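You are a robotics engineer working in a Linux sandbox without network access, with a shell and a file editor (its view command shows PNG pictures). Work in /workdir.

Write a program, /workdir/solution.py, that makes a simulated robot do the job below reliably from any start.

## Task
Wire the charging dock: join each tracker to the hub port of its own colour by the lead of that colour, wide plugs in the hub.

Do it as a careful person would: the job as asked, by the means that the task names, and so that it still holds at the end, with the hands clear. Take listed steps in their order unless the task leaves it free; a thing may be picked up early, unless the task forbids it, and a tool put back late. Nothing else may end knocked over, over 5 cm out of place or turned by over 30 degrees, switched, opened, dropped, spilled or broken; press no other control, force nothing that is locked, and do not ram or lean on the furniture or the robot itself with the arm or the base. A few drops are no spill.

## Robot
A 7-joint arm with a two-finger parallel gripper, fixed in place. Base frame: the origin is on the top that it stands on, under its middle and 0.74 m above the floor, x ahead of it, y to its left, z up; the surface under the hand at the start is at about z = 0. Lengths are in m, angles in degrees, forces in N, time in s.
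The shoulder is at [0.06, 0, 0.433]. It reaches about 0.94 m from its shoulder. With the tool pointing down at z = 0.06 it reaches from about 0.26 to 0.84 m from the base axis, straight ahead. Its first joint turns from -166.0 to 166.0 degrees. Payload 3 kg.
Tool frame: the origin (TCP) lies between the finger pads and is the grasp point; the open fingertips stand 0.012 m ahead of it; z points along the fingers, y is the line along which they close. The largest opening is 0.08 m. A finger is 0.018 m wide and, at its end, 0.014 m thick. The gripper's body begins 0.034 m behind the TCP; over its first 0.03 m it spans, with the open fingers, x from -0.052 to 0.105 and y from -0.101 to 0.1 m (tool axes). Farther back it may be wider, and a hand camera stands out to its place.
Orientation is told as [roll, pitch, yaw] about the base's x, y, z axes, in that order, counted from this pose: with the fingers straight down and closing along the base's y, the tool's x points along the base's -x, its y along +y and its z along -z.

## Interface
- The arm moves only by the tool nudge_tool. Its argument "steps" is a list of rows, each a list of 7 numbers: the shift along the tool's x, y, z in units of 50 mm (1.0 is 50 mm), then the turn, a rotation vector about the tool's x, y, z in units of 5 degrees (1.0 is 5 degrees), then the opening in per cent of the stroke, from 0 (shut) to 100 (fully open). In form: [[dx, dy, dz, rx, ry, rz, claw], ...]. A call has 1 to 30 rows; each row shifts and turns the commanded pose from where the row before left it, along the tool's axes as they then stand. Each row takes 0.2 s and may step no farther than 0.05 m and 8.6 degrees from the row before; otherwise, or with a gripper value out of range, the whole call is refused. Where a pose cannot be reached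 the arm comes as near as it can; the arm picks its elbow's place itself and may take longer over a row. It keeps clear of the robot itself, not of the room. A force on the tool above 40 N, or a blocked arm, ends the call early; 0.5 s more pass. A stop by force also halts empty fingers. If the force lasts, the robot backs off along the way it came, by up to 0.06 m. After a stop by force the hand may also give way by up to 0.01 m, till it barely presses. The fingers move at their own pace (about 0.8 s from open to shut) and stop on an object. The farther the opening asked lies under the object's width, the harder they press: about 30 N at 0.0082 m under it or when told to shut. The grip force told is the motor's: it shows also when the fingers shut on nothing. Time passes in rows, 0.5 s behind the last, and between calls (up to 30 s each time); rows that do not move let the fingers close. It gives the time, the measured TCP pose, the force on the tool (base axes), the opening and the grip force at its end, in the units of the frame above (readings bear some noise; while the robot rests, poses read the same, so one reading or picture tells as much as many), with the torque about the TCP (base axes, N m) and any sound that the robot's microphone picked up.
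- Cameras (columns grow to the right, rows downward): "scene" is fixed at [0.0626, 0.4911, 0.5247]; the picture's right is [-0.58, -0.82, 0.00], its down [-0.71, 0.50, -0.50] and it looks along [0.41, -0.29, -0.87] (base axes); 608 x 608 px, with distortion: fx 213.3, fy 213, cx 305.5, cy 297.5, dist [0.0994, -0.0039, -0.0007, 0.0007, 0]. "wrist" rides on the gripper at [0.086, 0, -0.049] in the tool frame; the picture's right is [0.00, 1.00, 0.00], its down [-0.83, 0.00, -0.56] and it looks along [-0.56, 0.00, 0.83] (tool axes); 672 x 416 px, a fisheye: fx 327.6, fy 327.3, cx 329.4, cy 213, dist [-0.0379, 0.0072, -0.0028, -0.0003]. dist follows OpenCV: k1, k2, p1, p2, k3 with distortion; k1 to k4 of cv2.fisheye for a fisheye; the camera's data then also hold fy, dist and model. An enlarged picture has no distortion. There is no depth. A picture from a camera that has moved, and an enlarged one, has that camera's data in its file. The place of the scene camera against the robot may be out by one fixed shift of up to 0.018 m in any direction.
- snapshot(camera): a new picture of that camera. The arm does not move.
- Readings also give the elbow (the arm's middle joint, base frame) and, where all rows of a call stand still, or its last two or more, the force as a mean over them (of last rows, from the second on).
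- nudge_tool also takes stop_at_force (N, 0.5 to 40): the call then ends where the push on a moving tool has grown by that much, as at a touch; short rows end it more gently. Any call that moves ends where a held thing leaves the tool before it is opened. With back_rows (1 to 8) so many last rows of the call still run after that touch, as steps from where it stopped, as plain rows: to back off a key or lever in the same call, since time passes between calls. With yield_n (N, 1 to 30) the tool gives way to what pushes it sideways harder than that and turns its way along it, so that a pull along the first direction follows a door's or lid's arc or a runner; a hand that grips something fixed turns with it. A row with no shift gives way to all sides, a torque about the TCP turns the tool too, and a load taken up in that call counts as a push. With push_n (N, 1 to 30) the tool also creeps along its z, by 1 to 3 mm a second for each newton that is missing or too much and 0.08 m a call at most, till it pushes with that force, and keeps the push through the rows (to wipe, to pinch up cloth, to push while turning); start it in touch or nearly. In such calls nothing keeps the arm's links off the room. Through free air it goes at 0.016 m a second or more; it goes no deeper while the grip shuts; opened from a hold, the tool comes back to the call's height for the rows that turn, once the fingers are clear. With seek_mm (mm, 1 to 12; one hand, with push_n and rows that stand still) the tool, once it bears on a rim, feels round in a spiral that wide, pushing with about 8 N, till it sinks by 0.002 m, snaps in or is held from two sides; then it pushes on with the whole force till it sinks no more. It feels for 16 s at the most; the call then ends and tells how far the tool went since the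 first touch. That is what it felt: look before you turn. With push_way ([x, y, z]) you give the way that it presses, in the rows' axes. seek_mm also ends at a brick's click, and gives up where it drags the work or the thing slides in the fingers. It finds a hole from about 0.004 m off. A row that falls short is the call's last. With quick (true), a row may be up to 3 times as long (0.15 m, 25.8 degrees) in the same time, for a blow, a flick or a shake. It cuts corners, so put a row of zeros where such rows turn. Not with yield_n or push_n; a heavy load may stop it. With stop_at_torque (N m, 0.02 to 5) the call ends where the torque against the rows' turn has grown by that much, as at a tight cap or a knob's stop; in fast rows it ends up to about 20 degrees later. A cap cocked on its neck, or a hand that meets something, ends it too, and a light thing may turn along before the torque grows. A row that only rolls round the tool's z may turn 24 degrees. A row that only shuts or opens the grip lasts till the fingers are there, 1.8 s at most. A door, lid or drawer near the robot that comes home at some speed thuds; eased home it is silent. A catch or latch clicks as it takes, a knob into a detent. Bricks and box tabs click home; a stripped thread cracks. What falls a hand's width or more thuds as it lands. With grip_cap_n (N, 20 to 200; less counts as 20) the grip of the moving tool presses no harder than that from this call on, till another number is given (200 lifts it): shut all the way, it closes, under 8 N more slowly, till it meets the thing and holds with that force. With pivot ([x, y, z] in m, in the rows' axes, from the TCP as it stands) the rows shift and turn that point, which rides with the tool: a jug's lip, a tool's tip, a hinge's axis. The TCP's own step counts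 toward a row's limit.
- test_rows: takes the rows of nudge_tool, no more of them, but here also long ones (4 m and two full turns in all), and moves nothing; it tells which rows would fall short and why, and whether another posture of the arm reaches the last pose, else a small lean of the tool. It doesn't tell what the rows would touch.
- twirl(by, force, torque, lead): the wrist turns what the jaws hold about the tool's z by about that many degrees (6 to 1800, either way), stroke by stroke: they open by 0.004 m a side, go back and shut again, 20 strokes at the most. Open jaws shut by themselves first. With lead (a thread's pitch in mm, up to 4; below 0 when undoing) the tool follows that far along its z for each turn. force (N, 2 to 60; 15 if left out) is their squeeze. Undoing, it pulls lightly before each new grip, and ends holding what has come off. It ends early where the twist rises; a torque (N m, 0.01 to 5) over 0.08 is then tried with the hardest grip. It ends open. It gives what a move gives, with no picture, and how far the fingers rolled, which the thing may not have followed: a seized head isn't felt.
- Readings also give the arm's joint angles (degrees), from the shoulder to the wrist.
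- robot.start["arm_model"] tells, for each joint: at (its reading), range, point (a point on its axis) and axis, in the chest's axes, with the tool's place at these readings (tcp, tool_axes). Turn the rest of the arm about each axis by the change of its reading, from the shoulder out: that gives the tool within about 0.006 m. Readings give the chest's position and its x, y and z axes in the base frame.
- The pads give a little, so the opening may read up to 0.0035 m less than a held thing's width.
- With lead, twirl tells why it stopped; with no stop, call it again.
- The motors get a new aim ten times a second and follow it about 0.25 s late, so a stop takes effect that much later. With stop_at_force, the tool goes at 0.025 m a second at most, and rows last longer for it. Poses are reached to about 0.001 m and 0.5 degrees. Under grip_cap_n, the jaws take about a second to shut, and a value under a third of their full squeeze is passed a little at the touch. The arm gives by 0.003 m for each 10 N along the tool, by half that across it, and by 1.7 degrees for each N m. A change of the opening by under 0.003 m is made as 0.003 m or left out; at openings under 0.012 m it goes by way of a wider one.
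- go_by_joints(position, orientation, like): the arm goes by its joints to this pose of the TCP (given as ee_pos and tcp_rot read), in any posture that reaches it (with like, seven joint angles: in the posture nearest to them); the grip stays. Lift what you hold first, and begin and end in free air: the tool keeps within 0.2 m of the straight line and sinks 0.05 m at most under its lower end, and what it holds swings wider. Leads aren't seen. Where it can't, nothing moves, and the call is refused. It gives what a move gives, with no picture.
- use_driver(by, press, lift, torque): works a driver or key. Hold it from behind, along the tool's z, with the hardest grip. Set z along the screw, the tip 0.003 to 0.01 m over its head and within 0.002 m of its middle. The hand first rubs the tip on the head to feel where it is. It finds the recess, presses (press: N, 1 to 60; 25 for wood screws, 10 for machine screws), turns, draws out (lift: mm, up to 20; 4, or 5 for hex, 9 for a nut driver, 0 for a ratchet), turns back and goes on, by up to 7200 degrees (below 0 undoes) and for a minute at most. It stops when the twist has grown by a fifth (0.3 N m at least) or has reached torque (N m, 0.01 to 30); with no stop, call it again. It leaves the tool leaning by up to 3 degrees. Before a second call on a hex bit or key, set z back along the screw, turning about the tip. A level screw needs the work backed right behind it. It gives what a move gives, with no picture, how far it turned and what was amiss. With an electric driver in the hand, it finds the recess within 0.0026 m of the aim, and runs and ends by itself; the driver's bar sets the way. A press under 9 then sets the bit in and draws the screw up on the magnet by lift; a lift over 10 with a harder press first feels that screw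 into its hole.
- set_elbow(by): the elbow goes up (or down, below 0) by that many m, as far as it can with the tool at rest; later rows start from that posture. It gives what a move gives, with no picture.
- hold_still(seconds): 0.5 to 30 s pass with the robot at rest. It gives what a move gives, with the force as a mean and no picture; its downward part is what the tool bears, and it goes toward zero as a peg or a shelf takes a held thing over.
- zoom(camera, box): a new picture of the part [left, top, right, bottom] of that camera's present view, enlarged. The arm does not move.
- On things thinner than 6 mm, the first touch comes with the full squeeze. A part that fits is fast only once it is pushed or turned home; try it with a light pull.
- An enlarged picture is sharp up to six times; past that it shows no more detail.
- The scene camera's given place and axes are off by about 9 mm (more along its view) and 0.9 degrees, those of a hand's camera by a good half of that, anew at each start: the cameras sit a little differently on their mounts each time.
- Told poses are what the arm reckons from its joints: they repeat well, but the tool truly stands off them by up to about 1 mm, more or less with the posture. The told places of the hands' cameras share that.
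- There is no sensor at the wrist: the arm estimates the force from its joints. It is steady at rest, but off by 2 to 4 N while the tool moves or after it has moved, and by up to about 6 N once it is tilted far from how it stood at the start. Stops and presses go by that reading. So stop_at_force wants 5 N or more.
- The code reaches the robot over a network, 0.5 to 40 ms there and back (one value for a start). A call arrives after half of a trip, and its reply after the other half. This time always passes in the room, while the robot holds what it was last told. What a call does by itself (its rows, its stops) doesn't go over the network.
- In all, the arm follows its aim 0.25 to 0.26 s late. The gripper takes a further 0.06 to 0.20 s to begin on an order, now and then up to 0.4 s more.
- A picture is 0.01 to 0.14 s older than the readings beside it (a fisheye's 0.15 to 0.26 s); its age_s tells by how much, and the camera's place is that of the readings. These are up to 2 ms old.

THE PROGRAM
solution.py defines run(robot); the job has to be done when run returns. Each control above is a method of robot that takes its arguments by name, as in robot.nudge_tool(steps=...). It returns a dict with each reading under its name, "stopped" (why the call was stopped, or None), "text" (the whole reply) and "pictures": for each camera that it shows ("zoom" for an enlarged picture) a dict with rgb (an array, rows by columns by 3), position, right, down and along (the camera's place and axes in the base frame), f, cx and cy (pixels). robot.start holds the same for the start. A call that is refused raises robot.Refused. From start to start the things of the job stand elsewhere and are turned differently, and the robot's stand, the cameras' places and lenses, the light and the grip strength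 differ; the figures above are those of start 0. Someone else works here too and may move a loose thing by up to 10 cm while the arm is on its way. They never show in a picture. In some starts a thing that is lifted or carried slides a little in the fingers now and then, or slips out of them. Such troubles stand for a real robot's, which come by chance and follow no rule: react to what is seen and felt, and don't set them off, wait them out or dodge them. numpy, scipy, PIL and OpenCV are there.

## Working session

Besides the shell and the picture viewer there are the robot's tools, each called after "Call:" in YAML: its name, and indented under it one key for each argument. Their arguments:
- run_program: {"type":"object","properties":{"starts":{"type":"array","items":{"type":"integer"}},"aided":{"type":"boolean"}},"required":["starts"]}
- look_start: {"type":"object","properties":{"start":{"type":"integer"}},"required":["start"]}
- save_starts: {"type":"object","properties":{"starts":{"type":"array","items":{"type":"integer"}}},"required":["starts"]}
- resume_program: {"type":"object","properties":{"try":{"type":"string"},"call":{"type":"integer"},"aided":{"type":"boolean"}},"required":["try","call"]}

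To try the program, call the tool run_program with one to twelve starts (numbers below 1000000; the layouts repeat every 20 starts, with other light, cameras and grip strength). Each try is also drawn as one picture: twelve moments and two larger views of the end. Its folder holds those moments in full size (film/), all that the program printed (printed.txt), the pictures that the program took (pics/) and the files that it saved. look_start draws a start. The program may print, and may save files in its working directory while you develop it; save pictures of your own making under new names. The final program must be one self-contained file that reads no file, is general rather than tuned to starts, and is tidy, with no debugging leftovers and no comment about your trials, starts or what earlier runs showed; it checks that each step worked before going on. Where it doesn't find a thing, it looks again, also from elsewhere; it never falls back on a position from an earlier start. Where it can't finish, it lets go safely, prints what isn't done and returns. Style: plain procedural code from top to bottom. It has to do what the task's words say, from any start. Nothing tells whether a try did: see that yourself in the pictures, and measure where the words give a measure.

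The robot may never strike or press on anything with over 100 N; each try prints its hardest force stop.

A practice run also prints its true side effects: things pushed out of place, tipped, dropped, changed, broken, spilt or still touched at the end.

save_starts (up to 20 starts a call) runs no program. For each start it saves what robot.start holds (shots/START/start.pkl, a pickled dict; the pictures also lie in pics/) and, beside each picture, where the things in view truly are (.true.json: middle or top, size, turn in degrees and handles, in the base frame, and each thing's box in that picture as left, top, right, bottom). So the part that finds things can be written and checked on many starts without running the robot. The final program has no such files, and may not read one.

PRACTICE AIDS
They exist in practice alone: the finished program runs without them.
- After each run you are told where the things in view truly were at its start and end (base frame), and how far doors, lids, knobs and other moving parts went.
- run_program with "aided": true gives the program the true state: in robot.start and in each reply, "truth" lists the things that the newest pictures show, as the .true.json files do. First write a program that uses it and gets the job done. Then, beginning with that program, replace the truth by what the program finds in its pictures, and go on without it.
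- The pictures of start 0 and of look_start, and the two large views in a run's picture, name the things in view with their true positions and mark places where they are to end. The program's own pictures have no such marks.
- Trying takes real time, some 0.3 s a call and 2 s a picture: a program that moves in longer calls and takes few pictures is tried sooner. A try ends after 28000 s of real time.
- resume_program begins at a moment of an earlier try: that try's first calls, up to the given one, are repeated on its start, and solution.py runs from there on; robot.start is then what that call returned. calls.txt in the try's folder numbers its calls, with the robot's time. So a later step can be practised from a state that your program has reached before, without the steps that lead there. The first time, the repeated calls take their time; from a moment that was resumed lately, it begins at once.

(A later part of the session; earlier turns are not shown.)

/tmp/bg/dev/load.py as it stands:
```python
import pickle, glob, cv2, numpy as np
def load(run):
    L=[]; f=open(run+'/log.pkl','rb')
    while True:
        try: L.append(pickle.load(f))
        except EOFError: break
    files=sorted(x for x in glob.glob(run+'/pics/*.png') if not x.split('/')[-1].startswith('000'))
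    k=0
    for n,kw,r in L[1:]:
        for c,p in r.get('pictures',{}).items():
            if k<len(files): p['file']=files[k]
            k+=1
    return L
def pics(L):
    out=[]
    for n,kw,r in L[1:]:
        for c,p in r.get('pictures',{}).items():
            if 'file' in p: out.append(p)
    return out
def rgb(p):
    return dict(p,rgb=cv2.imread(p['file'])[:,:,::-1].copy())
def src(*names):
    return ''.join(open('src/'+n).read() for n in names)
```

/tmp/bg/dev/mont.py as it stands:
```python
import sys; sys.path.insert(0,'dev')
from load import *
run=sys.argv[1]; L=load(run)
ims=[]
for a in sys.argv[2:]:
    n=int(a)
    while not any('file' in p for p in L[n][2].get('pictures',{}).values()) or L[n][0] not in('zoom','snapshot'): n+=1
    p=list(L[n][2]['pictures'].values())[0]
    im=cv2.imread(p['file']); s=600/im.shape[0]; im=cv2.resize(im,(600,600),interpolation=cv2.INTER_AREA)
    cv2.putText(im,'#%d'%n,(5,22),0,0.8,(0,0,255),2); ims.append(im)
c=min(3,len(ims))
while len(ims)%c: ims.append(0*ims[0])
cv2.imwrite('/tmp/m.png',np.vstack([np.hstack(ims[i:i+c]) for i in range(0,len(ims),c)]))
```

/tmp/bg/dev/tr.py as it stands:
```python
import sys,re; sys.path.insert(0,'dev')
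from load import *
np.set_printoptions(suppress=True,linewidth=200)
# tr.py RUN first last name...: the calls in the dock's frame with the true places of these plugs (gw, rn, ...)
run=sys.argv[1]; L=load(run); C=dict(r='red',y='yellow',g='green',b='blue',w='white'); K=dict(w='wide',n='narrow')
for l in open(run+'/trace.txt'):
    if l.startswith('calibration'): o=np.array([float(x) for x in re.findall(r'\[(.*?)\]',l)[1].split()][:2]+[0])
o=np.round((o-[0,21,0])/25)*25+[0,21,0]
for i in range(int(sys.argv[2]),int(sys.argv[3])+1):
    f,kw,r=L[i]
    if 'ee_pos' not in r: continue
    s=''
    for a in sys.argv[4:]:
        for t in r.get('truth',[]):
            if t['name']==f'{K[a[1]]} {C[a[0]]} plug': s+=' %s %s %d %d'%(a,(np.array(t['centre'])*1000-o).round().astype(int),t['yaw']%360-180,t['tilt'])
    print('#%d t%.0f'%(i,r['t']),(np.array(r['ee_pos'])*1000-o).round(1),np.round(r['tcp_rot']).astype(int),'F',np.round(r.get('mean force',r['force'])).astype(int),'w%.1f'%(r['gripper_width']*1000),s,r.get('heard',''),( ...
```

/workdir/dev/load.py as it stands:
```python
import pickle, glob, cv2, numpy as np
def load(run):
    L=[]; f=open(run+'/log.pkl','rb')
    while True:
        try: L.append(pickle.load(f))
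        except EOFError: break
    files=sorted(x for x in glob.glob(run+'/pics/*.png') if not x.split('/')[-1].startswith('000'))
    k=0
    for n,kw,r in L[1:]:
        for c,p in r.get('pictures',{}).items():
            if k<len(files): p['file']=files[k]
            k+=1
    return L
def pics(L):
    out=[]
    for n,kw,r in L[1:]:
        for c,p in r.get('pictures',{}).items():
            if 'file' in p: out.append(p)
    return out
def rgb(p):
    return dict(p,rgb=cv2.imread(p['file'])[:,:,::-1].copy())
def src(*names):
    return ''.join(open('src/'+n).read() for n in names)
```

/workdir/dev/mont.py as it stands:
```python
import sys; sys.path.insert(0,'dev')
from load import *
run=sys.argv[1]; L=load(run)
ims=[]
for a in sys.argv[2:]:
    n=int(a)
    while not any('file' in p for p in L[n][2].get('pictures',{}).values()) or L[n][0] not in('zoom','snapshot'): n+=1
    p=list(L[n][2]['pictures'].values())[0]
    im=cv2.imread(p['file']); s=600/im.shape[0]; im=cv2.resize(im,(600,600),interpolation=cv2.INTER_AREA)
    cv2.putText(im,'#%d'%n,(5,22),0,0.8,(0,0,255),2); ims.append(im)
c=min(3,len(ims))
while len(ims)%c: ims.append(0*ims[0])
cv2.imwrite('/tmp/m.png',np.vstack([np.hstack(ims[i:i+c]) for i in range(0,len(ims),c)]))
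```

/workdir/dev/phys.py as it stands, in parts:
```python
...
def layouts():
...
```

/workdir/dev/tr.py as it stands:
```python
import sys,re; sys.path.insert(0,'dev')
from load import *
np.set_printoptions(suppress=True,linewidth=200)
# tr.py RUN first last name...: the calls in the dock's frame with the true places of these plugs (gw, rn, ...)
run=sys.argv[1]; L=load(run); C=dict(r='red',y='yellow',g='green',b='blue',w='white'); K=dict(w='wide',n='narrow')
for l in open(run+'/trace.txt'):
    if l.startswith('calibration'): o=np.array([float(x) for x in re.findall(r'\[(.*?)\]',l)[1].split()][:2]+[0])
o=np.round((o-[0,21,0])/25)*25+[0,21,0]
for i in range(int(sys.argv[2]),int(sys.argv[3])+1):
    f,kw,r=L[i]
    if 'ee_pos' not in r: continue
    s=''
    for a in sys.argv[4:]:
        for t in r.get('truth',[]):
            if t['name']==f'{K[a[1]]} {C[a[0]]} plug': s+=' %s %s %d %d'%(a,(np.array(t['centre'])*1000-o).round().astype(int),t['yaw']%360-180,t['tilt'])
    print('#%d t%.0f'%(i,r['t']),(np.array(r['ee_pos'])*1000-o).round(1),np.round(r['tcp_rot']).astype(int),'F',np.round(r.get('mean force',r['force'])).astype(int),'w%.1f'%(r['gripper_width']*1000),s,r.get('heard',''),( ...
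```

```bash
cd /workdir && python3 dev/mont.py runs/022_start102 56 77 95 116 133 141 166 181 193; python3 dev/tr.py runs/022_start102 140 150 yn rn | cut -c1-200;  python3 dev/tr.py runs/022_start102 193 245 yn rn | cut -c1-200
```

```text
#140 t239 [ 87.5 136.9 130.7] [ 0 22 90] F [ 0  0 -1] w12.1  yn [97 52  6] -7 90 rn [118  15  34] 1 90  
#143 t243 [96.3 53.7 56.6] [  8   7 117] F [-1  1  1] w22.0  yn [97 52  6] -7 90 rn [118  15  34] 1 90  
#144 t245 [97.4 54.5 18.1] [  8   7 117] F [-1  1  3] w22.0  yn [96 51  8] 107 99 rn [119  18  26] -1 114  row 9: the force on the tool changed by as much a
#145 t246 [97.6 53.6 17.6] [  8   7 117] F [0 2 2] w8.1  yn [98 51  8] 54 94 rn [118  18  25] -1 114  
#147 t249 [144.9 102.4  55.9] [  8   7 126] F [-1  0  1] w8.1  yn [145 100  46] 61 94 rn [120  21  31] -8 99 pop 
#148 t251 [145.1 102.6  18.2] [  8   7 126] F [0 0 1] w8.1  yn [146 100   8] 61 94 rn [120  20  27] -11 110  
#149 t252 [145.1 102.6  18.1] [  8   7 126] F [0 0 1] w22.0  yn [145  98  10] -26 74 rn [120  20  26] -12 112  
#150 t253 [143.7 103.8  90.1] [  8   7 126] F [ 0  0 -1] w22.0  yn [136  86  10] -29 75 rn [120  20  26] -12 113  
#195 t326 [190.3  98.2  55.8] [  0  14 139] F [ 0  1 -1] w18.6  yn [189  15  33] -178 92 rn [190  96  10] -152 79  
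#196 t329 [189.1  98.9  14. ] [  0  14 139] F [0 1 1] w18.6  yn [189  15  33] -178 92 rn [190  96  10] -152 79  
#197 t330 [189.1  98.9  14. ] [  0  14 139] F [0 1 1] w9.0  yn [189  15  33] -178 92 rn [191  97  10] 138 74  
#199 t332 [156.3 149.1  57.4] [  0  14 141] F [ 0 -1  0] w9.0  yn [189  15  34] -178 92 rn [158 148  54] 140 74  
#200 t334 [157.4 147.9  14.3] [  0  14 141] F [-1  1 -1] w9.0  yn [189  15  34] -177 91 rn [159 146  10] 141 73  row 9: the force on the tool passed its limit at 
#201 t335 [157.3 147.8  14.2] [  0  14 141] F [-1  1 -1] w22.0  yn [189  15  34] -177 91 rn [162 145   8] -107 89  
#202 t337 [155.3 149.5  89.4] [  0  14 141] F [ 0  1 -1] w22.0  yn [189  15  34] -177 91 rn [166 145   8] -107 90  
#203 t339 [139.5 208.1 122. ] [ 0 32 90] F [ 0  1 -2] w22.0  yn [189  15  34] -177 91 rn [166 145   8] -107 90  
#206 t345 [163.7 146.4  56.5] [  0  25 174] F [ 0  2 -1] w22.0  yn [189  15  34] -177 91 rn [166 145   8] -107 90  
#207 t347 [162.4 145.9  14.6] [  0  25 174] F [ 0  2 -1] w22.0  yn [189  15  34] -177 91 rn [166 145   8] -107 90  
#208 t348 [163.2 145.9  15. ] [  0  25 174] F [ 0  1 -1] w13.6  yn [189  15  34] -177 91 rn [164 146   8] -96 90  
#209 t350 [163.2 146.   15. ] [  0  25 174] F [ 0  1 -1] w22.6  yn [189  15  34] -177 91 rn [166 146   8] -105 88  
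#210 t351 [163.2 145.5  90.2] [  0  25 174] F [-1  1 -2] w22.6  yn [189  15  34] -177 91 rn [166 146   8] -105 88  
#211 t354 [143.3 199.2 122.5] [ 0 32 90] F [ 2  1 -2] w22.6  yn [189  15  34] -177 91 rn [166 146   8] -105 88  
#214 t359 [164.8 148.1  56.1] [  0  14 156] F [ 0  2 -1] w22.6  yn [189  15  34] -177 91 rn [166 146   8] -105 88  
#215 t361 [163.4 148.7  14.1] [  0  14 156] F [-1  1  1] w22.6  yn [189  15  34] -177 91 rn [166 146   8] -106 88  
#216 t362 [164.2 148.2  14. ] [  0  14 156] F [-1  1  2] w8.4  yn [189  15  34] -177 91 rn [168 146   8] 133 86  
#218 t366 [ 68.3 174.5  56.9] [  0  14 107] F [ 2 -1  0] w8.1  yn [188  15  34] -175 90 rn [ 70 170  51] 81 86  
#219 t368 [ 69.  174.2  16.5] [  0  14 107] F [0 0 3] w8.1  yn [188  15  34] -175 90 rn [ 70 170  10] 83 86  row 9: the force on the tool changed by as much a
#220 t369 [ 68.1 174.1  16.6] [  0  14 107] F [0 1 1] w22.3  yn [188  15  34] -175 90 rn [ 75 166   8] 34 82  
#221 t371 [ 68.  175.7  89. ] [  0  14 107] F [-1  1 -1] w22.3  yn [188  15  34] -175 90 rn [ 85 168  11] -1 90  
#222 t373 [ 62.1 237.9 121.5] [ 0 32 90] F [ 1  1 -1] w22.3  yn [188  15  34] -175 90 rn [ 85 168  11] -1 90  
#225 t376 [ 86.6 175.7  57.1] [ 0 14 84] F [ 0  0 -1] w22.3  yn [188  15  34] -175 90 rn [ 85 168  11] -1 90  
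#226 t378 [ 86.6 175.8  13.9] [ 0 14 84] F [-1  1  2] w22.3  yn [188  15  34] -175 90 rn [ 85 168  11] -1 90  
#227 t379 [ 86.6 176.1  13.9] [ 0 14 84] F [-1  1  3] w11.8  yn [188  15  34] -175 90 rn [ 86 168  12] -6 87  
#228 t382 [ 85.1 202.   25. ] [ 0 14 84] F [ 1 -4  0] w12.1  yn [187  16  34] -171 90 rn [ 84 194  23] -7 88  
#229 t384 [116.7  64.8  90.1] [ 0 14 89] F [ 0  1 -1] w11.8  yn [188  16  34] -172 90 rn [117  57  88] -1 88  
#231 t386 [117.   30.9  31.9] [ 0 28 92] F [0 2 2] w11.8  yn [188  16  34] -173 90 rn [117  23  32] 1 101  
#232 t395 [117.5  27.2  27.8] [ 0 28 91] F [ 0 10 -2] w11.8  yn [188  16  34] -175 91 rn [118  18  30] 1 103  row 3: it sank and bears again, or is held from t
#233 t396 [117.   27.5  28.9] [ 0 28 92] F [  2   4 -11] w11.8  yn [188  16  34] -175 91 rn [117  19  30] 2 100  
#234 t398 [116.4  26.5  29.4] [ 0 28 92] F [  2  20 -13] w11.8  yn [189  16  34] -175 91 rn [117  18  31] 2 99  
#235 t398 [116.5  26.5  29.4] [ 0 29 92] F [ 1  2 -2] w11.8  yn [189  16  34] -175 91 rn [117  18  31] 2 100  
#236 t400 [117.   63.2  89.5] [ 0 29 92] F [ 0  2 -3] w11.8  yn [189  16  34] -175 91 rn [118  54  90] 2 97  
#238 t402 [117.7  34.1  30.1] [ 0 23 90] F [ 0  2 -2] w11.8  yn [189  16  34] -176 92 rn [118  25  30] 0 91  
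#239 t408 [117.7  24.   33. ] [ 0 22 90] F [ 0 12 -2] w11.8  yn [189  16  33] -176 92 rn [118  15  33] 0 93 snap row 3: it sank and bears again, or is held from t
#240 t409 [118.1  23.9  32.9] [ 0 22 90] F [ 1  2 -2] w15.8  yn [189  16  33] -177 92 rn [117  15  34] 3 90  
#241 t411 [117.5  25.5  88.7] [ 0 22 90] F [ 0  1 -1] w15.8  yn [189  16  33] -177 92 rn [110  20  22] 24 89 pop 
#242 t412 [117.2 122.4 132. ] [ 0 22 90] F [ 0  1 -1] w15.8  yn [189  16  33] -177 92 rn [106  30  14] 10 56  
#244 t414 [189.9  96.8 141.3] [ 0 22 90] F [ 0  1 -1] w15.8  yn [189  16  33] -177 92 rn [106  30  14] 10 56  
```

View /tmp/m.png

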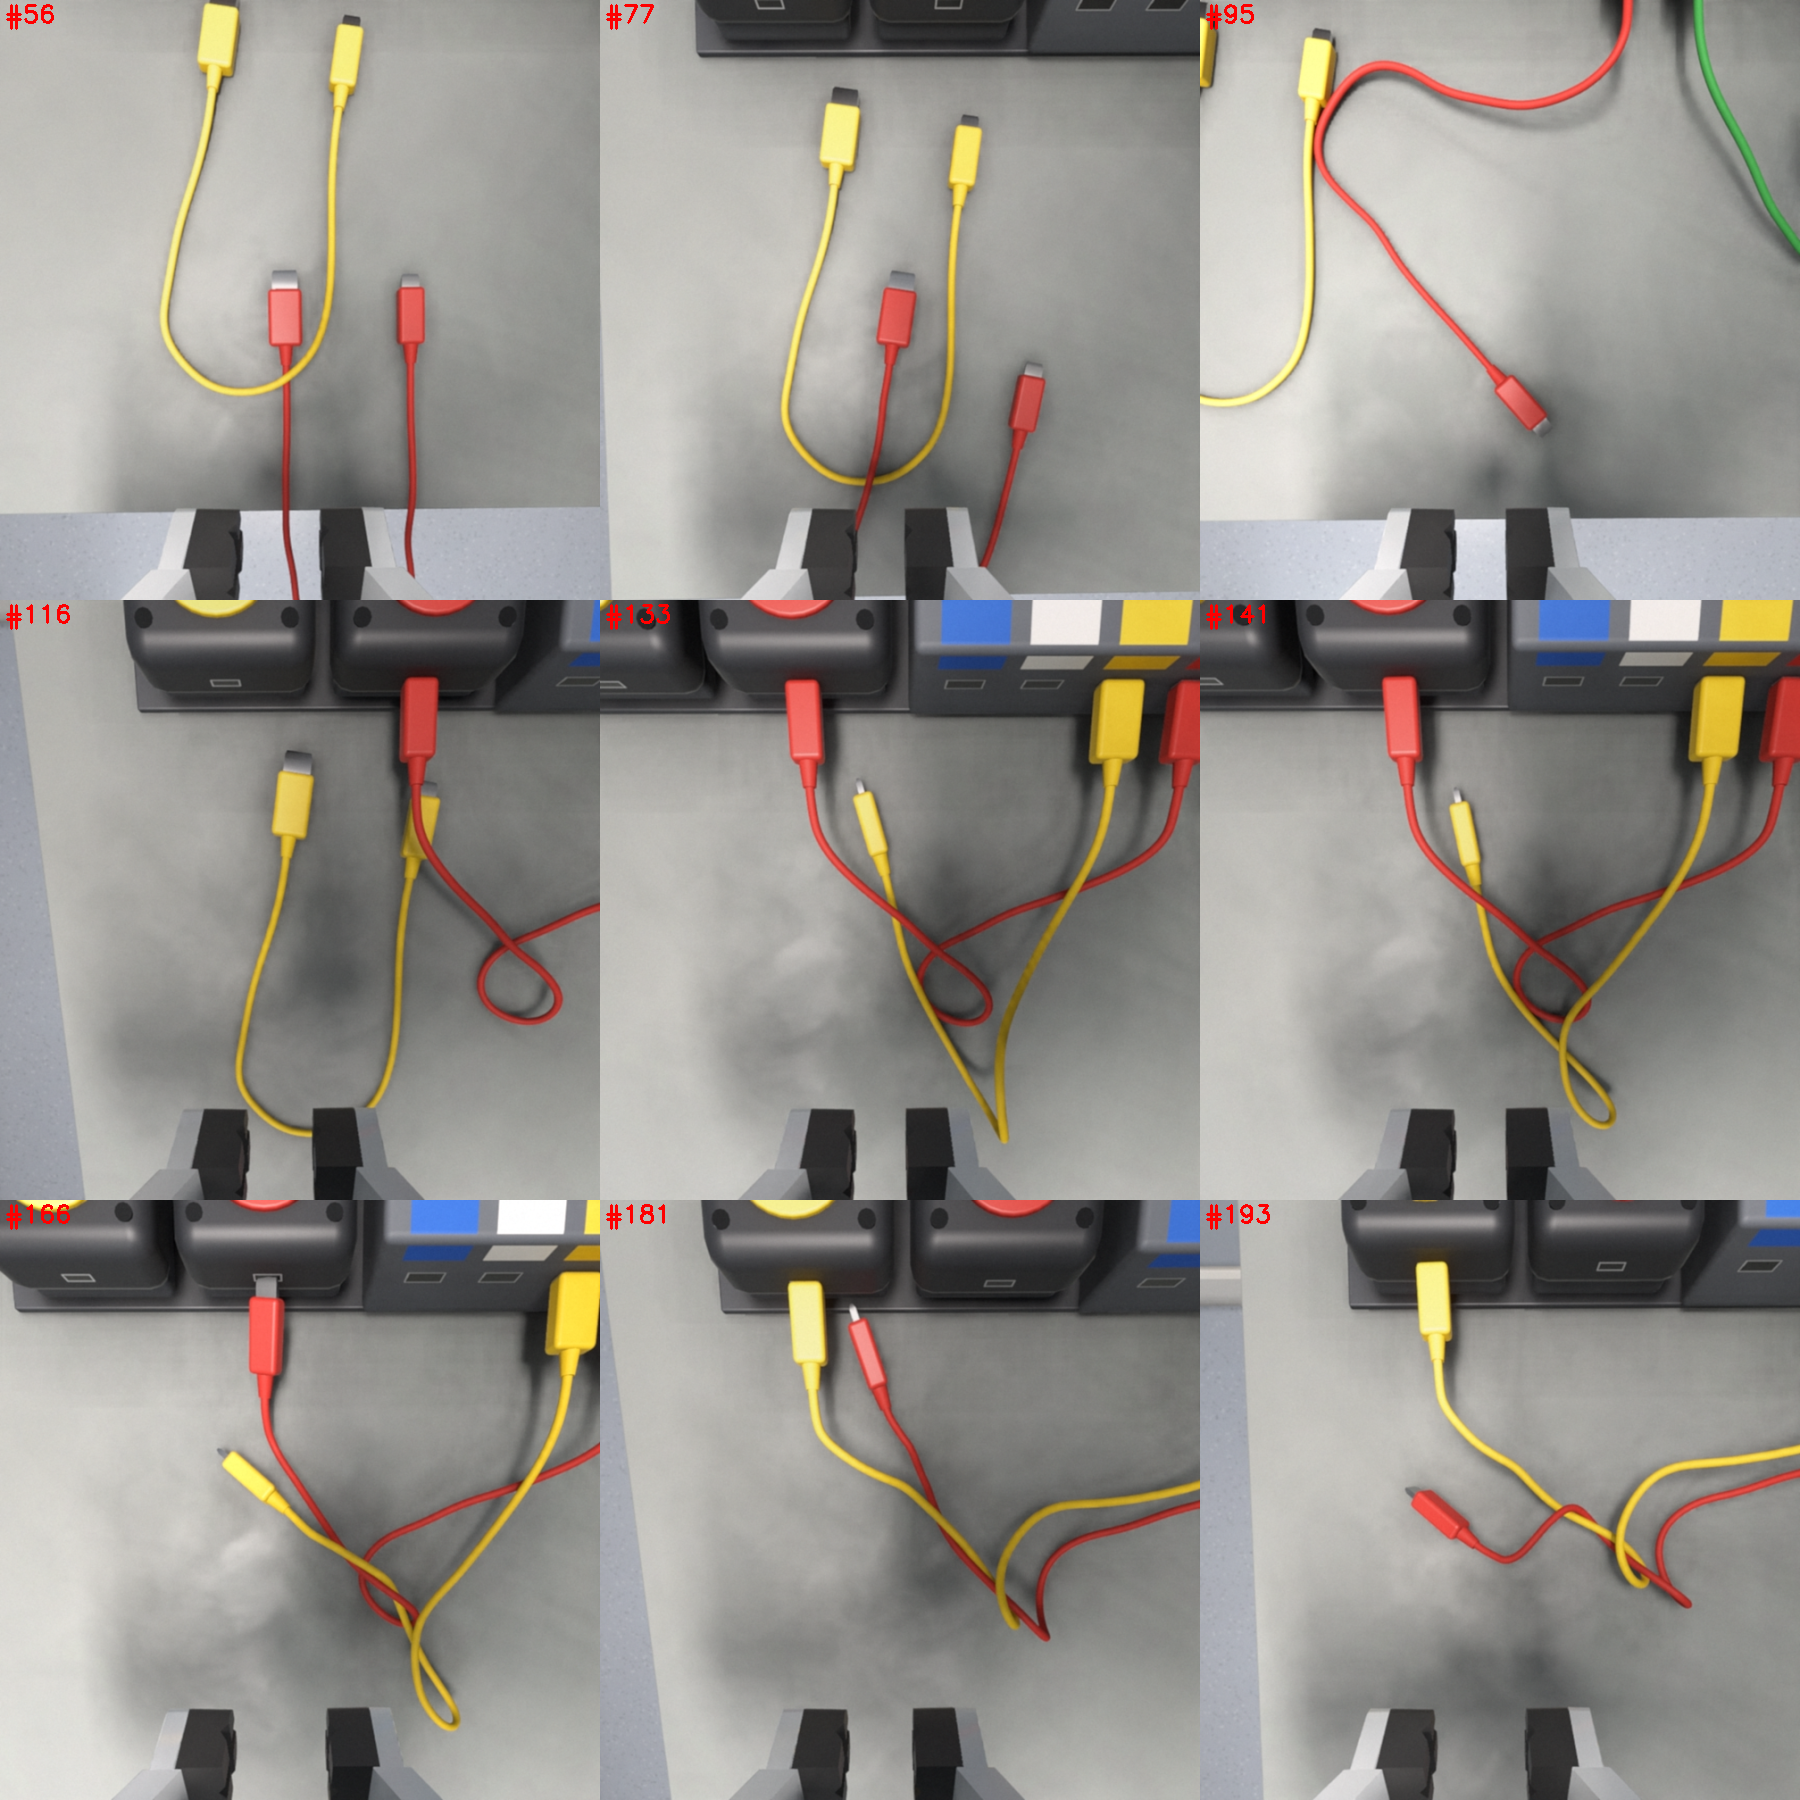

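```bash
cd /workdir && cat > dev/sec.py <<'E'
import sys,re,glob; sys.path.insert(0,'dev')
from load import *
U={'wide':dict(green=-58,red=-29,yellow=0,white=29,blue=58),'narrow':dict(green=-262,white=-190,blue=-118,red=118,yellow=190)}
out=[]
for run in sys.argv[1:]:
    try: L=load(run)
    except Exception: continue
    if not L[0][2].get('truth'): continue
    ops=[]; n=0; o=None
    for l in open(run+'/trace.txt'):
        m=re.match(r'\s+#(\d+)',l)
        if m: n=int(m[1])
        if l.startswith('calibration'): o=np.array([float(x) for x in re.findall(r'\[(.*?)\]',l)[1].split()][:2]+[0])
        if l.startswith('====='): w=l.split(); ops.append([n,w[1],w[2],'proud' in l,'True' in l,False])
        if l.startswith('seat') and ops and l.split()[1:3]==ops[-1][1:3]: ops[-1][5]=True
    if o is None: continue
    o=np.round((o-[0,21,0])/25)*25+[0,21,0]
    def at(n,c,k):
        for i in range(n,-1,-1):
            for t in L[i][2].get('truth',[]) or []:
                if t['name']==f'{k} {c} plug': return np.r_[np.array(t['centre'])*1000-o,t['yaw']%360-180,t['tilt']].round().astype(int)
    for c in ('red','yellow'):
        mine=[p for p in ops if p[1]==c and not p[3]]
        i=next((i for i,p in enumerate(mine) if p[5]),None)
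        if i is None: continue
        k=mine[i][2]; m='wide' if k=='narrow' else 'narrow'; rest=[p for p in mine[i+1:] if p[2]==m]
        if not rest: continue
        a,b,b2=at(mine[i][0],c,k),at(mine[i][0],c,m),at(rest[0][0],c,m)
        cnt=next((j+1 for j,p in enumerate(rest) if p[5]),99)
        other=[p for p in ops if p[1] in('red','yellow') and p[1]!=c and p[5] and p[0]<mine[i][0]]
        gap=(b[0]-U[k][c])*(1 if k=='narrow' else -1)
        out.append((k,gap,f'{run[5:8]}_{run.split("start")[1]:4} {c:6} {k:6} pre {i} other {len(other)} from {a[[0,1,3]]} mate {b[[0,1,3]]} gap {gap} -> {b2} edge {int(rest[0][4])} ops {cnt}'))
for r in sorted(out): print(r[2])
E
python3 dev/sec.py runs/01[3-9]_* runs/022_*
```

```text
018_65   yellow narrow pre 0 other 0 from [ 37 141 -38] mate [ 83 104 -31] gap -107 -> [ 92  81   5 -68  88] edge 0 ops 1
015_50   yellow narrow pre 0 other 1 from [ 32 124 -12] mate [ 91 105 -10] gap -99 -> [ 96 100   5 -75  90] edge 0 ops 1
015_44   yellow narrow pre 0 other 0 from [33 45  8] mate [92 51 12] gap -98 -> [111  42   5 -31  90] edge 0 ops 1
014_43   yellow narrow pre 0 other 0 from [33 21  4] mate [93 23  4] gap -97 -> [100  31   5 -30  90] edge 0 ops 1
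019_83   yellow narrow pre 0 other 0 from [33 22  4] mate [93 23  4] gap -97 -> [ 99  24   5 -28  90] edge 0 ops 1
014_46   yellow narrow pre 0 other 0 from [45 28 25] mate [94 67 29] gap -96 -> [118  40   5 -34  88] edge 0 ops 2
015_47   yellow narrow pre 0 other 0 from [49 58 -1] mate [109  55   2] gap -81 -> [106  61   5 -56  86] edge 0 ops 1
022_107  yellow narrow pre 0 other 0 from [49 58 -1] mate [109  55   2] gap -81 -> [111  55   6 -46  86] edge 0 ops 1
019_98   yellow narrow pre 3 other 2 from [ 58  61 -11] mate [114  55 -10] gap -76 -> [121  46   5 -26  90] edge 0 ops 99
022_109  yellow narrow pre 0 other 0 from [ 55 101 -11] mate [114  88 -11] gap -76 -> [109  91   5 -58  86] edge 0 ops 1
022_117  yellow narrow pre 0 other 0 from [ 61 120 -10] mate [114  91  -8] gap -76 -> [143  78   6 -18  85] edge 0 ops 1
013_28   red    narrow pre 0 other 0 from [ 85 143  10] mate [144 151  10] gap 26 -> [193 127   5  73  90] edge 0 ops 1
018_68   red    narrow pre 3 other 2 from [ 88 142  -3] mate [175 170   1] gap 57 -> [212 147   5  41  90] edge 0 ops 1
022_117  red    narrow pre 2 other 2 from [161 114  -7] mate [187  98 -32] gap 69 -> [193  78   5  24  90] edge 0 ops 1
015_47   red    narrow pre 0 other 2 from [151  29  33] mate [196  73  28] gap 78 -> [201  68   5  40  90] edge 0 ops 1
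022_107  red    narrow pre 0 other 2 from [151  30  33] mate [196  73  28] gap 78 -> [199  71   5  36  90] edge 0 ops 1
015_50   red    narrow pre 0 other 0 from [147 109 -32] mate [197  76 -32] gap 79 -> [195  67   5  18  90] edge 0 ops 99
018_79   red    narrow pre 0 other 2 from [148 113  34] mate [198 145  34] gap 80 -> [200 142   5  52  90] edge 0 ops 1
019_83   red    narrow pre 0 other 6 from [149  96 -29] mate [201  65 -29] gap 83 -> [198  59   5  15  90] edge 0 ops 1
015_44   red    narrow pre 0 other 3 from [147  81 -17] mate [204  62 -17] gap 86 -> [201  59   5   6  90] edge 0 ops 1
018_65   red    narrow pre 0 other 2 from [153  55   1] mate [213  58   4] gap 95 -> [212  57   5   9  90] edge 0 ops 1
022_109  red    narrow pre 0 other 2 from [158  95  -5] mate [218  88  -5] gap 100 -> [216  84   5  25  90] edge 0 ops 1
022_116  red    narrow pre 0 other 2 from [169 105   1] mate [229 105   1] gap 111 -> [227 100   5  33  90] edge 0 ops 1
014_41   red    narrow pre 0 other 0 from [173  61  -7] mate [233  52  -7] gap 115 -> [230  50   5  15  90] edge 0 ops 4
019_91   red    narrow pre 0 other 2 from [182  93   4] mate [242  96   4] gap 124 -> [240  91   5  34  90] edge 0 ops 1
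022_100  red    narrow pre 0 other 2 from [188 117 -22] mate [243  93 -22] gap 125 -> [239  85   5  35  90] edge 0 ops 1
022_115  red    narrow pre 0 other 3 from [184  62  13] mate [243  74  13] gap 125 -> [242  73   5  26  90] edge 0 ops 1
014_46   red    wide   pre 0 other 3 from [241  60  34] mate [191  26  34] gap -220 -> [ 166   20    5 -139   90] edge 0 ops 99
014_43   red    wide   pre 0 other 2 from [201  65 -29] mate [150  95 -31] gap -179 -> [132  88   7 -37  88] edge 1 ops 99
019_88   red    wide   pre 0 other 2 from [144 151  10] mate [106 141  14] gap -135 -> [108 131   5  91  90] edge 0 ops 1
022_114  red    wide   pre 6 other 2 from [205  92   5] mate [ 90 150 -82] gap -119 -> [ 90 148   8  15  90] edge 0 ops 8
018_73   red    wide   pre 0 other 2 from [134 150  16] mate [ 88 127  19] gap -117 -> [ 88 127   5  19  90] edge 0 ops 99
018_62   red    wide   pre 3 other 1 from [221 175  23] mate [ 80 166 -16] gap -109 -> [  13  200    5 -137   90] edge 0 ops 1
019_93   red    wide   pre 0 other 3 from [134 150  16] mate [ 80 130  14] gap -109 -> [ 80 131   5  14  90] edge 0 ops 2
022_102  yellow wide   pre 0 other 2 from [166  38  -8] mate [108  49  -9] gap -108 -> [  95   47    6 -145   90] edge 1 ops 3
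019_82   red    wide   pre 2 other 0 from [140 123 -13] mate [ 78 165 -13] gap -107 -> [  36  184    5 -117   90] edge 0 ops 1
022_102  red    wide   pre 2 other 0 from [140 123  -9] mate [ 78 166 -12] gap -107 -> [  13  202    5 -139   90] edge 0 ops 1
018_62   yellow wide   pre 0 other 0 from [166  39  -5] mate [106  67  -6] gap -106 -> [84 58  5 61 90] edge 0 ops 4
019_98   red    wide   pre 2 other 0 from [155 145   6] mate [ 70 158  -8] gap -99 -> [ 11 194   5 -93  90] edge 0 ops 1
022_118  red    wide   pre 0 other 2 from [129 161   3] mate [ 68 160   3] gap -97 -> [ 46 134   5 110  90] edge 0 ops 1
022_114  yellow wide   pre 0 other 0 from [154  35  -5] mate [94 42 -5] gap -94 -> [ 78  37   6 164  90] edge 1 ops 4
022_100  yellow wide   pre 0 other 0 from [142  23 -27] mate [ 89  51 -27] gap -89 -> [69 51  5 51 90] edge 0 ops 1
019_82   yellow wide   pre 0 other 2 from [148  26 -14] mate [87 49  4] gap -87 -> [  76   46    7 -178   90] edge 1 ops 99
022_115  yellow wide   pre 0 other 0 from [140  36  16] mate [82 21 14] gap -82 -> [79 22  5 33 90] edge 0 ops 1
022_116  yellow wide   pre 0 other 0 from [135  27 -10] mate [ 76  38 -10] gap -76 -> [69 37  5 42 90] edge 0 ops 1
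022_118  yellow wide   pre 0 other 0 from [125  37 -28] mate [ 73  65 -28] gap -73 -> [ 60  67   6 153  90] edge 1 ops 2
013_32   yellow wide   pre 0 other 1 from [104  69  -4] mate [ 66  98 -14] gap -66 -> [38 49  5 31 90] edge 0 ops 1
018_73   yellow wide   pre 0 other 0 from [ 25 138 -24] mate [-27 170 -24] gap 27 -> [-77 152   5 -53  90] edge 0 ops 1
019_91   yellow wide   pre 4 other 0 from [ 68 145  11] mate [-27 142  -3] gap 27 -> [-67 118   5 -41  90] edge 0 ops 1
019_93   yellow wide   pre 0 other 0 from [ 25 138 -24] mate [-27 170 -24] gap 27 -> [-72 154   5 -47  90] edge 0 ops 1
018_79   yellow wide   pre 0 other 0 from [ 31 154  10] mate [-30 146   8] gap 30 -> [-59 131   5 -51  88] edge 0 ops 1
018_68   yellow wide   pre 1 other 0 from [ 38 107  12] mate [-37 122  -4] gap 37 -> [-69  98   5 -34  90] edge 0 ops 1
019_88   yellow wide   pre 1 other 0 from [ 25 108   2] mate [-37 122  -4] gap 37 -> [-66 103   5 -37  90] edge 0 ops 1
013_28   yellow wide   pre 1 other 1 from [ -4  61 -12] mate [-38 121  -4] gap 38 -> [-90  84   5 -27  90] edge 0 ops 1
```

```bash
cd /workdir && cat dev/phys.py; cat dev/lay.py | head -40; ls shots
```

```text
"""My own rough cable model, for comparing handling orders."""
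import sys,glob,time,pickle,os; sys.path.insert(0,'dev')
import numpy as np, mujoco, cv2
from scipy.spatial.transform import Rotation as Rot
cv2.setNumThreads(1)
PORTS={('green','wide'):-0.058,('red','wide'):-0.029,('yellow','wide'):0,('white','wide'):0.029,('blue','wide'):0.058,('green','narrow'):-0.262,('white','narrow'):-0.19,('blue','narrow'):-0.118,('red','narrow'):0.118,('yellow','narrow'):0.19}
RGB={'red':(220,50,45),'yellow':(230,200,30),'green':(40,160,50),'blue':(40,100,220),'white':(235,235,235)}
CAX=np.array([[0.0,1.0,0.0],[-0.8274,0.0,-0.5616],[-0.5616,0.0,0.8274]]).T
TD=np.diag([-1.,1,-1]); W={'wide':.0079,'narrow':.0059}; TP={'wide':.0225,'narrow':.020}
PAR=dict(EI=2.8e-4,rho=0.016,plug=0.0075,mu=0.5,tau=0.08,rest=1.0,fl=0.0,N=17,L=0.34,dt=0.004,yld=float(os.environ.get('YLD',.32)))
def layouts():
    if os.path.exists('dev/layouts.pkl'): return pickle.load(open('dev/layouts.pkl','rb'))
    from lay import layout
    known={2:(.275,.271),4:(.375,.271),5:(.375,.271),6:(.325,.221),9:(.275,.221),14:(.375,.271),16:(.375,.271),17:(.375,.271)}
    out={}
    for n in range(20):
        d,hx,fy,_=layout(n); hx,fy=known.get(n,(hx,fy))
        out[n]=(hx,fy,{(c,k):(d[f'{k} {c} plug']['centre'][0]-hx,d[f'{k} {c} plug']['centre'][1]-fy,np.radians(d[f'{k} {c} plug']['yaw']+90)) for c,k in PORTS})
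    pickle.dump(out,open('dev/layouts.pkl','wb')); return out
def plug_xml(c,k,s,P):
    w=W[k]; m=P['plug']
    return f'<geom name="{c}{k}" type="box" size=".013 {w} .0045" mass="{m}" class="l"/><geom type="box" pos="{s*(TP[k]+.013)/2} 0 0" size="{(TP[k]-.013)/2} {w-.002} .002" mass="{m/5}" class="t"/><geom type="capsule" fromto="{-s*.014} 0 0 {-s*.020} 0 0" size=".0027" mass="{m/10}" class="l"/>'
def build(cols,hx,fy,P):
    N=P['N']; l=P['L']/N; k=P['EI']/l; x=''; eq=''
    for c in cols:
        s=f'<body name="{c}wide"><freejoint/>'+plug_xml(c,'wide',-1,P)
        J=f'<joint type="ball" stiffness="{k}" damping="{k*P["tau"]}" frictionloss="{P["fl"]}" armature="2e-7" %s/>'
        for i in range(N): s+=f'<body name="{c}{i}" pos="{.0225 if i==0 else l} 0 0">'+J%''+f'<geom type="capsule" fromto="0 0 0 {l} 0 0" size=".0018" mass="{P["rho"]*l}" class="l"/>'
        s+=f'<body name="{c}narrow" pos="{l+.0225} 0 0">'+J%'pos="-.0225 0 0"'+plug_xml(c,'narrow',1,P)+'</body>'*(N+2); x+=s
        for kk in W: eq+=f'<weld name="{c}{kk}" site1="s{c}{kk}" site2="p{c}{kk}" active="false" solref=".008 1" solimp=".9995 .9999 .001" torquescale="1"/>'
        x=x.replace(f'<geom name="{c}wide"',f'<site name="p{c}wide" euler="0 0 180"/><geom name="{c}wide"').replace(f'<geom name="{c}narrow"',f'<site name="p{c}narrow"/><geom name="{c}narrow"')
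        x+=''.join(f'<site name="s{c}{kk}" pos="{PORTS[c,kk]} .0140 .034" euler="0 0 -90"/>' for kk in W)
    dock='<geom class="d" pos="0 -.0505 .028" size=".078 .05 .028"/><geom class="d" pos="-.036 -.03 .003" size=".265 .036 .003"/>'+''.join(f'<geom class="d" pos="{u} -.0325 .028" size=".032 .032 .027"/>' for (c,kk),u in PORTS.items() if kk=='narrow')
    dock+=f'<geom class="d" pos="-.433 .172 .053" size=".045 .043 .053"/><geom class="d" pos="-.48 .1 .005" size=".135 .12 .005"/><geom class="d" pos="{.055-hx} {.12-fy} .08" size=".1 .1 .02"/>'
    fing=''.join(f'<body name="f{s}" gravcomp="1"><joint name="f{s}" type="slide" axis="0 {s} 0" range="0 .04" damping="60" armature="1"/><geom class="h" pos="0 {s*.007} .003" size=".009 .007 .009"/><geom class="h" pos="0 {s*.0115} -.020" size=".0095 .009 .014" friction=".4"/></body>' for s in (-1,1))
    return mujoco.MjModel.from_xml_string(f'''<mujoco><size memory="60M"/><option timestep="{P['dt']}" integrator="implicitfast" cone="elliptic" impratio="5" iterations="25" tolerance="1e-6" jacobian="sparse"/>
<default><geom solref=".004 1" solimp=".97 .995 .0005" friction="{P['mu']} .003 .0001"/><default class="l"><geom contype="1" conaffinity="15"/></default><default class="t"><geom contype="8" conaffinity="0"/></default>
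<default class="d"><geom type="box" contype="2" conaffinity="0"/></default><default class="h"><geom type="box" contype="4" conaffinity="10" friction="1.0 .005 .0001" condim="4" mass=".03" priority="1" solimp=".995 .9995 .0005"/></default></default>
<worldbody><geom name="table" type="box" pos="-.21 -.1 -.05" size=".5 .35 .05" contype="3" conaffinity="8"/><geom type="plane" pos="0 0 -.74" size="3 3 1" contype="2" conaffinity="8"/>{dock}{x}
<body name="hand" gravcomp="1">{''.join(f'<joint name="{n}" type="slide" axis="{a}" damping="250"/>' for n,a in zip("xyz",("1 0 0","0 1 0","0 0 1")))}{''.join(f'<joint name="{n}" axis="{a}" damping="1.8" armature=".01"/>' for n,a in zip("cba",("0 0 1","0 1 0","1 0 0")))}
<inertial pos="0 0 0" mass="1" diaginertia=".003 .003 .003"/><body name="tool" quat="0 0 1 0" gravcomp="1"><geom class="h" pos="0 0 -.064" size=".024 .1 .03" friction=".4"/><geom class="h" pos=".092 0 -.060" size=".016 .022 .012" euler="0 -34 0" friction=".4"/>{fing}</body></body></worldbody>
<equality>{eq}{''.join(f'<weld name="g{i}" body1="tool" body2="{cols[0]}wide" active="false" solref=".008 1" solimp=".998 .9995 .001" torquescale=".05"/>' for i in range(3))}<joint joint1="f1" joint2="f-1" solref=".004 1" solimp=".99 .999 .001"/></equality>
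<actuator>{''.join(f'<position joint="{n}" kp="5000"/>' for n in "xyz")}{''.join(f'<position joint="{n}" kp="34"/>' for n in "cba")}<position joint="f1" kp="6000" forcerange="-12 12"/></actuator></mujoco>''')
class World:
    def __init__(s,n,seed=0,cols=None,**par):
        s.P=P=dict(PAR,**par); s.hx,s.fy,pl=layouts()[n%20]; s.cols=cols or list(RGB); s.rg=rg=np.random.default_rng(seed)
        s.m=m=build(s.cols,s.hx,s.fy,P); s.d=d=mujoco.MjData(m); N=P['N']; l=P['L']/N
        for j,c in enumerate(rg.permutation(s.cols)):
            x,y,h=pl[c,'wide']; a=m.jnt_qposadr[m.body(c+'wide').jntadr[0]]
            if seed: x,y=x+rg.normal()*.004,max(y+rg.normal()*.004,.03)
            d.qpos[a:a+3]=x,y,.005+.0065*j; d.qpos[a+3:a+7]=np.cos((h+np.pi)/2),0,0,np.sin((h+np.pi)/2)
            ang=np.clip(((np.arange(N)+.5)*l-(P['L']-.094)/2)/.03,0,np.pi); dd=np.diff(np.r_[0,ang,np.pi])
            for i,t in enumerate(dd):
                d.qpos[a+7+4*i:a+11+4*i]=np.cos(t/2),0,0,np.sin(t/2); t*=P['rest']; m.qpos_spring[a+7+4*i:a+11+4*i]=np.cos(t/2),0,0,np.sin(t/2)
        s.q=m.joint('x').qposadr[0]; s.v=m.joint('x').dofadr[0]; s.eq={(c,k):m.equality(c+k).id for c in s.cols for k in W}; s.heard=''
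        s.hg=set(np.where(m.geom_contype==4)[0]); s.ip=s.v; s.pull={k:0 for k in s.eq}; s.hold={k:rg.uniform(9,16) for k in s.eq}
        s.jump(np.array([0,.15,.2]),Rot.from_euler('ZYX',[90,30,0],degrees=True).as_matrix()@TD,.03); s.run(.6)
    def six(s,p,A):
        e=Rot.from_matrix(A@TD).as_euler('ZYX'); e[0]=(e[0]+np.radians(60))%(2*np.pi)-np.radians(60); return np.r_[p,e]
    def jump(s,p,A,w):
        s.d.ctrl[:6]=s.d.qpos[s.q:s.q+6]=s.six(p,A); s.d.ctrl[6]=s.d.qpos[s.q+6]=s.d.qpos[s.q+7]=w/2; s.d.qvel[s.v:]=0; mujoco.mj_forward(s.m,s.d)
    def pose(s): q=s.d.qpos[s.q:s.q+6]; return q[:3].copy(),Rot.from_euler('ZYX',q[3:]).as_matrix()@TD
    def width(s): return max(0,s.d.qpos[s.q+6]+s.d.qpos[s.q+7])
    def force(s): return -s.d.qfrc_constraint[s.v:s.v+3]
    def touching(s): g=s.d.contact.geom; return bool(np.isin(g,list(s.hg)).any())
    def run(s,T,to=None,w=None,stop=None):
        d=s.d; n=max(1,int(round(T/.02))); c0=d.ctrl[:6].copy(); sub=int(round(.02/s.P['dt']))
        for i in range(n):
            if to is not None: d.ctrl[:6]=c0+(to-c0)*(i+1)/n
            if w is not None: d.ctrl[6]+=np.clip((w/2 if w>1e-4 else -.003)-d.ctrl[6],-.001,.001)
            mujoco.mj_step(s.m,d,sub)
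            if s.P['yld']:
                if not hasattr(s,'J'): s.J=s.m.jnt_qposadr[s.m.jnt_type==1][:,None]+np.array([1,2,3,0])
                q,r=d.qpos[s.J],s.m.qpos_spring[s.J]; over=np.abs((q*r).sum(1))<np.cos(s.P['yld']/2)
                if over.any():
                    R=Rot.from_quat(r[over]); v=(R.inv()*Rot.from_quat(q[over])).as_rotvec(); n_=np.linalg.norm(v,axis=1,keepdims=True)
                    s.m.qpos_spring[s.J[over]]=(R*Rot.from_rotvec(v*(1-s.P['yld']/n_))).as_quat()
            for k,e in s.eq.items():
                if d.eq_active[e] and k!=getattr(s,'fresh',None):
                    r=np.where((d.efc_type==0)&(d.efc_id==e))[0]; f=np.linalg.norm(d.efc_force[r[:3]])
                    s.pull[k]+=.4*(f-s.pull[k])
                    if s.pull[k]>s.hold[k]*(1 if s.width()<.017 or d.qpos[s.q+2]>.07 else 5) and (abs(d.efc_force[r[2]])<.8*f or d.qpos[s.q+2]>.06): d.eq_active[e]=0; s.heard+='pop'; s.pull[k]=0; print('   [pop]',k)
            if stop and stop(): return False
        return True
    def pinch(s,on):
        m,d=s.m,s.d; E=[m.equality(f'g{i}').id for i in range(3)]
        for e in E: d.eq_active[e]=0
        if not on: return []
        F=[m.body(f'f{i}').id for i in (-1,1)]; B=m.geom_bodyid[d.contact.geom]; t=m.body('tool').id
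        side=[{int(b[0]+b[1]-f) for b,c in zip(B,d.contact) if f in b and c.dist<0 and abs(c.frame[:3]@d.xmat[t].reshape(3,3)[:,1])>.8} for f in F]
        both=[b for b in side[0]&side[1] if b and b not in F]; both.sort(key=lambda b:-m.body_mass[b]); seen=set(); out=[]
        for b in both:
            if m.body_rootid[b] in seen or len(out)==3: continue
            seen.add(m.body_rootid[b]); e=E[len(out)]; out.append(m.body(b).name); m.eq_obj2id[e]=b; R0,R1=d.xmat[t].reshape(3,3),d.xmat[b].reshape(3,3)
            m.eq_data[e,:3]=0; m.eq_data[e,3:6]=(d.xpos[b]-d.xpos[t])@R0; m.eq_data[e,6:10]=Rot.from_matrix(R0.T@R1).as_quat(scalar_first=True); m.eq_data[e,10]=1 if m.body_mass[b]>.004 else .02; d.eq_active[e]=1
        return out
    def plug(s,c,k):
        t=s.d.site('p'+c+k); return t.xpos.copy(),t.xmat.reshape(3,3).copy()
    def brief(s,c,k):
        p,R=s.plug(c,k); return np.r_[p[:2]*1000,(np.degrees(np.arctan2(R[1,0],R[0,0]))+270)%360-180]
    def cord(s,c):
        p,R=s.plug(c,'narrow'); return np.array([s.d.body(f'{c}{i}').xpos for i in range(s.P['N'])]+[p-R[:,0]*.0225])
    def paint(s,proj,eye,shape,f):
        im=np.full(shape+(3,),(185,190,205),np.uint8); B=lambda *a:np.array(np.meshgrid(*a)).reshape(3,-1).T
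        def poly(Q,col,convex=True):
            p,z=proj(Q)
            if (z>.008).any(): cv2.fillConvexPoly(im,cv2.convexHull(np.clip(p[z>.008]*16,-4e5,4e5).astype(np.int32)),col,cv2.LINE_AA,4)
        poly(B(np.linspace(-.7,.29,34),np.linspace(-.3,.25,23),[0]),(150,150,147))
        poly(B([-.3,.23],[-.07,.006],[0,.006]),(60,60,65))
        poly(B([-.078,.078],[-.1,0],[.006,.056]),(105,108,118))
        for (c,k),u in PORTS.items():
            if k=='narrow': poly(B([u-.032,u+.032],[-.064,0],[.006,.055]),(70,70,76))
        for (c,k),u in PORTS.items(): poly(B([u-.011,u+.011],[-.022,-.002] if k=='wide' else [-.04,-.02],[.056]),RGB[c])
        it=[]
        for c in s.cols:
            C=s.cord(c); C=np.vstack([C[:1],np.c_[.75*C[:-1]+.25*C[1:],.25*C[:-1]+.75*C[1:]].reshape(-1,3),C[-1:]])
            for a,b in zip(C,C[1:]): it.append(((a[2]+b[2])/2+.0018,np.vstack([a+OCT,b+OCT]),RGB[c]))
            for k in W:
                p,R=s.plug(c,k); w=W[k]
                it.append((p[2]+.002,B([.013,TP[k]],[-w+.002,w-.002],[-.0015,.0015])@R.T+p,(100,100,100)))
                it.append((p[2]+.0021,np.vstack([OCT*[0,1.85,1.85]-[.013,0,0],OCT*[0,1.3,1.3]-[.0225,0,0]])@R.T+p,RGB[c]))
                it.append((p[2]+.0035,B([-.013,.013],[-w,w],[-.0037,.0037])@R.T+p,RGB[c]))
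        p,A=s.pose(); h=s.width()/2+.0002
        for sd in (-1,1): it.append((p[2]-.012,B([-.009,.009],[sd*h,sd*(h+.014)],[-.03,.012])@A.T+p,(40,40,42)))
        for _,Q,col in sorted(it,key=lambda t:t[0]): poly(Q,col)
        return im
    def top(s):
        return s.paint(lambda Q:(np.c_[(.30-Q[:,0])*900,(Q[:,1]+.035)*900],np.ones(len(Q))),None,(290,600),0)
OCT=np.array([[np.cos(a)*np.cos(b),np.sin(a)*np.cos(b),np.sin(b)] for a in np.arange(8)*np.pi/4 for b in (-.8,0,.8)]+[[0,0,1],[0,0,-1]])*.0018
import json,glob,pickle,sys; sys.path.insert(0,'dev')
from load import *
exec(src('a_base.py','b_arm.py','c_dock.py'))
def layout(s):
    d={}
    for f in glob.glob(f'shots/{s}/pics/*.true.json'):
        j=json.load(open(f))
        L=j if isinstance(j,list) else [v for v in j.values() if isinstance(v,list)][0]
        for t in L: d[t['name']]=t
    st=pickle.load(open(f'shots/{s}/start.pkl','rb'))
    hub=find_hub(make_view(st['pictures']['wrist'])) or find_hub(make_view(st['pictures']['scene']))
    if not hub: return d,0,0,{'order':['?']}
    m=hub['middle']; hx=min((0.275,0.325,0.375),key=lambda x:abs(x-m[0])); fy=min((0.221,0.271),key=lambda y:abs(y-m[1]-0.012))
    return d,hx,fy,hub
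if __name__=='__main__':
  for s in range(20):
    d,hx,fy,hub=layout(s); o=f'{s:2d} {hx} {fy} '+''.join(c[0] for c in hub['order'])
    for c in ('white','blue','green','yellow','red'):
        o+=' |'+c[0]
        for k in ('narrow','wide'):
            t=d.get(f'{k} {c} plug')
            o+=' (%4d %3d %3d)'%((t['centre'][0]-hx)*1000,(t['centre'][1]-fy)*1000,(t['yaw']+360)%360-180) if t else ' (            )'
    print(o,[ (k,round((t['centre'][0]-hx)*1000),round((t['centre'][1]-fy)*1000)) for k,t in d.items() if 'plug' not in k and 'lead' not in k])
0
1
10
11
12
13
14
15
16
17
18
19
2
3
4
5
6
7
8
9
```

```bash
cd /workdir && cat > /tmp/lv.py <<'E'
import pickle,numpy as np,cv2
L=pickle.load(open('dev/layouts.pkl','rb'))
RGB={'red':(220,50,45),'yellow':(230,200,30),'green':(40,160,50),'blue':(40,100,220),'white':(255,255,255)}
PORTS={('green','wide'):-0.058,('red','wide'):-0.029,('yellow','wide'):0,('white','wide'):0.029,('blue','wide'):0.058,('green','narrow'):-0.262,('white','narrow'):-0.19,('blue','narrow'):-0.118,('red','narrow'):0.118,('yellow','narrow'):0.19}
ims=[]; S=680
P=lambda p:(int((0.3-p[0])*S),int((p[1]+0.02)*S))
for n in range(20):
    im=np.full((235,460,3),140,np.uint8); cv2.rectangle(im,(0,0),P((-0.4,0)),(50,50,50),-1); cv2.line(im,P((.3,.25)),P((-.4,.25)),(0,0,0))
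    for (c,k),x in PORTS.items(): cv2.circle(im,P((x,-.008)),5,RGB[c][::-1],-1)
    for c in RGB:
        e=[]
        for k in ('wide','narrow'):
            x,y,h=L[n][2][c,k]; d=np.array([np.cos(h),np.sin(h)]); p=np.array([x,y]); e.append((p,d))
            cv2.line(im,P(p-d*.009),P(p+d*.012),RGB[c][::-1],10 if k=='wide' else 6)
        a,b=(p-d*.1455 for p,d in e); m=(a+b)/2; d=-(e[0][1]+e[1][1])/2; u=a-m
        pts=[e[0][0]]+[m+u*np.cos(t)+d*.03*np.sin(t) for t in np.linspace(0,np.pi,12)]+[e[1][0]]
        cv2.polylines(im,[np.array([P(p) for p in pts])],False,RGB[c][::-1],2,cv2.LINE_AA)
    cv2.putText(im,str(n),(420,225),0,.7,(0,0,0),2); cv2.rectangle(im,(0,0),(459,234),(0,0,0)); ims.append(im)
cv2.imwrite('/tmp/m.png',np.vstack([np.hstack(ims[i:i+4]) for i in range(0,20,4)]))
E
python3 /tmp/lv.py
```

```text
(no output)
```

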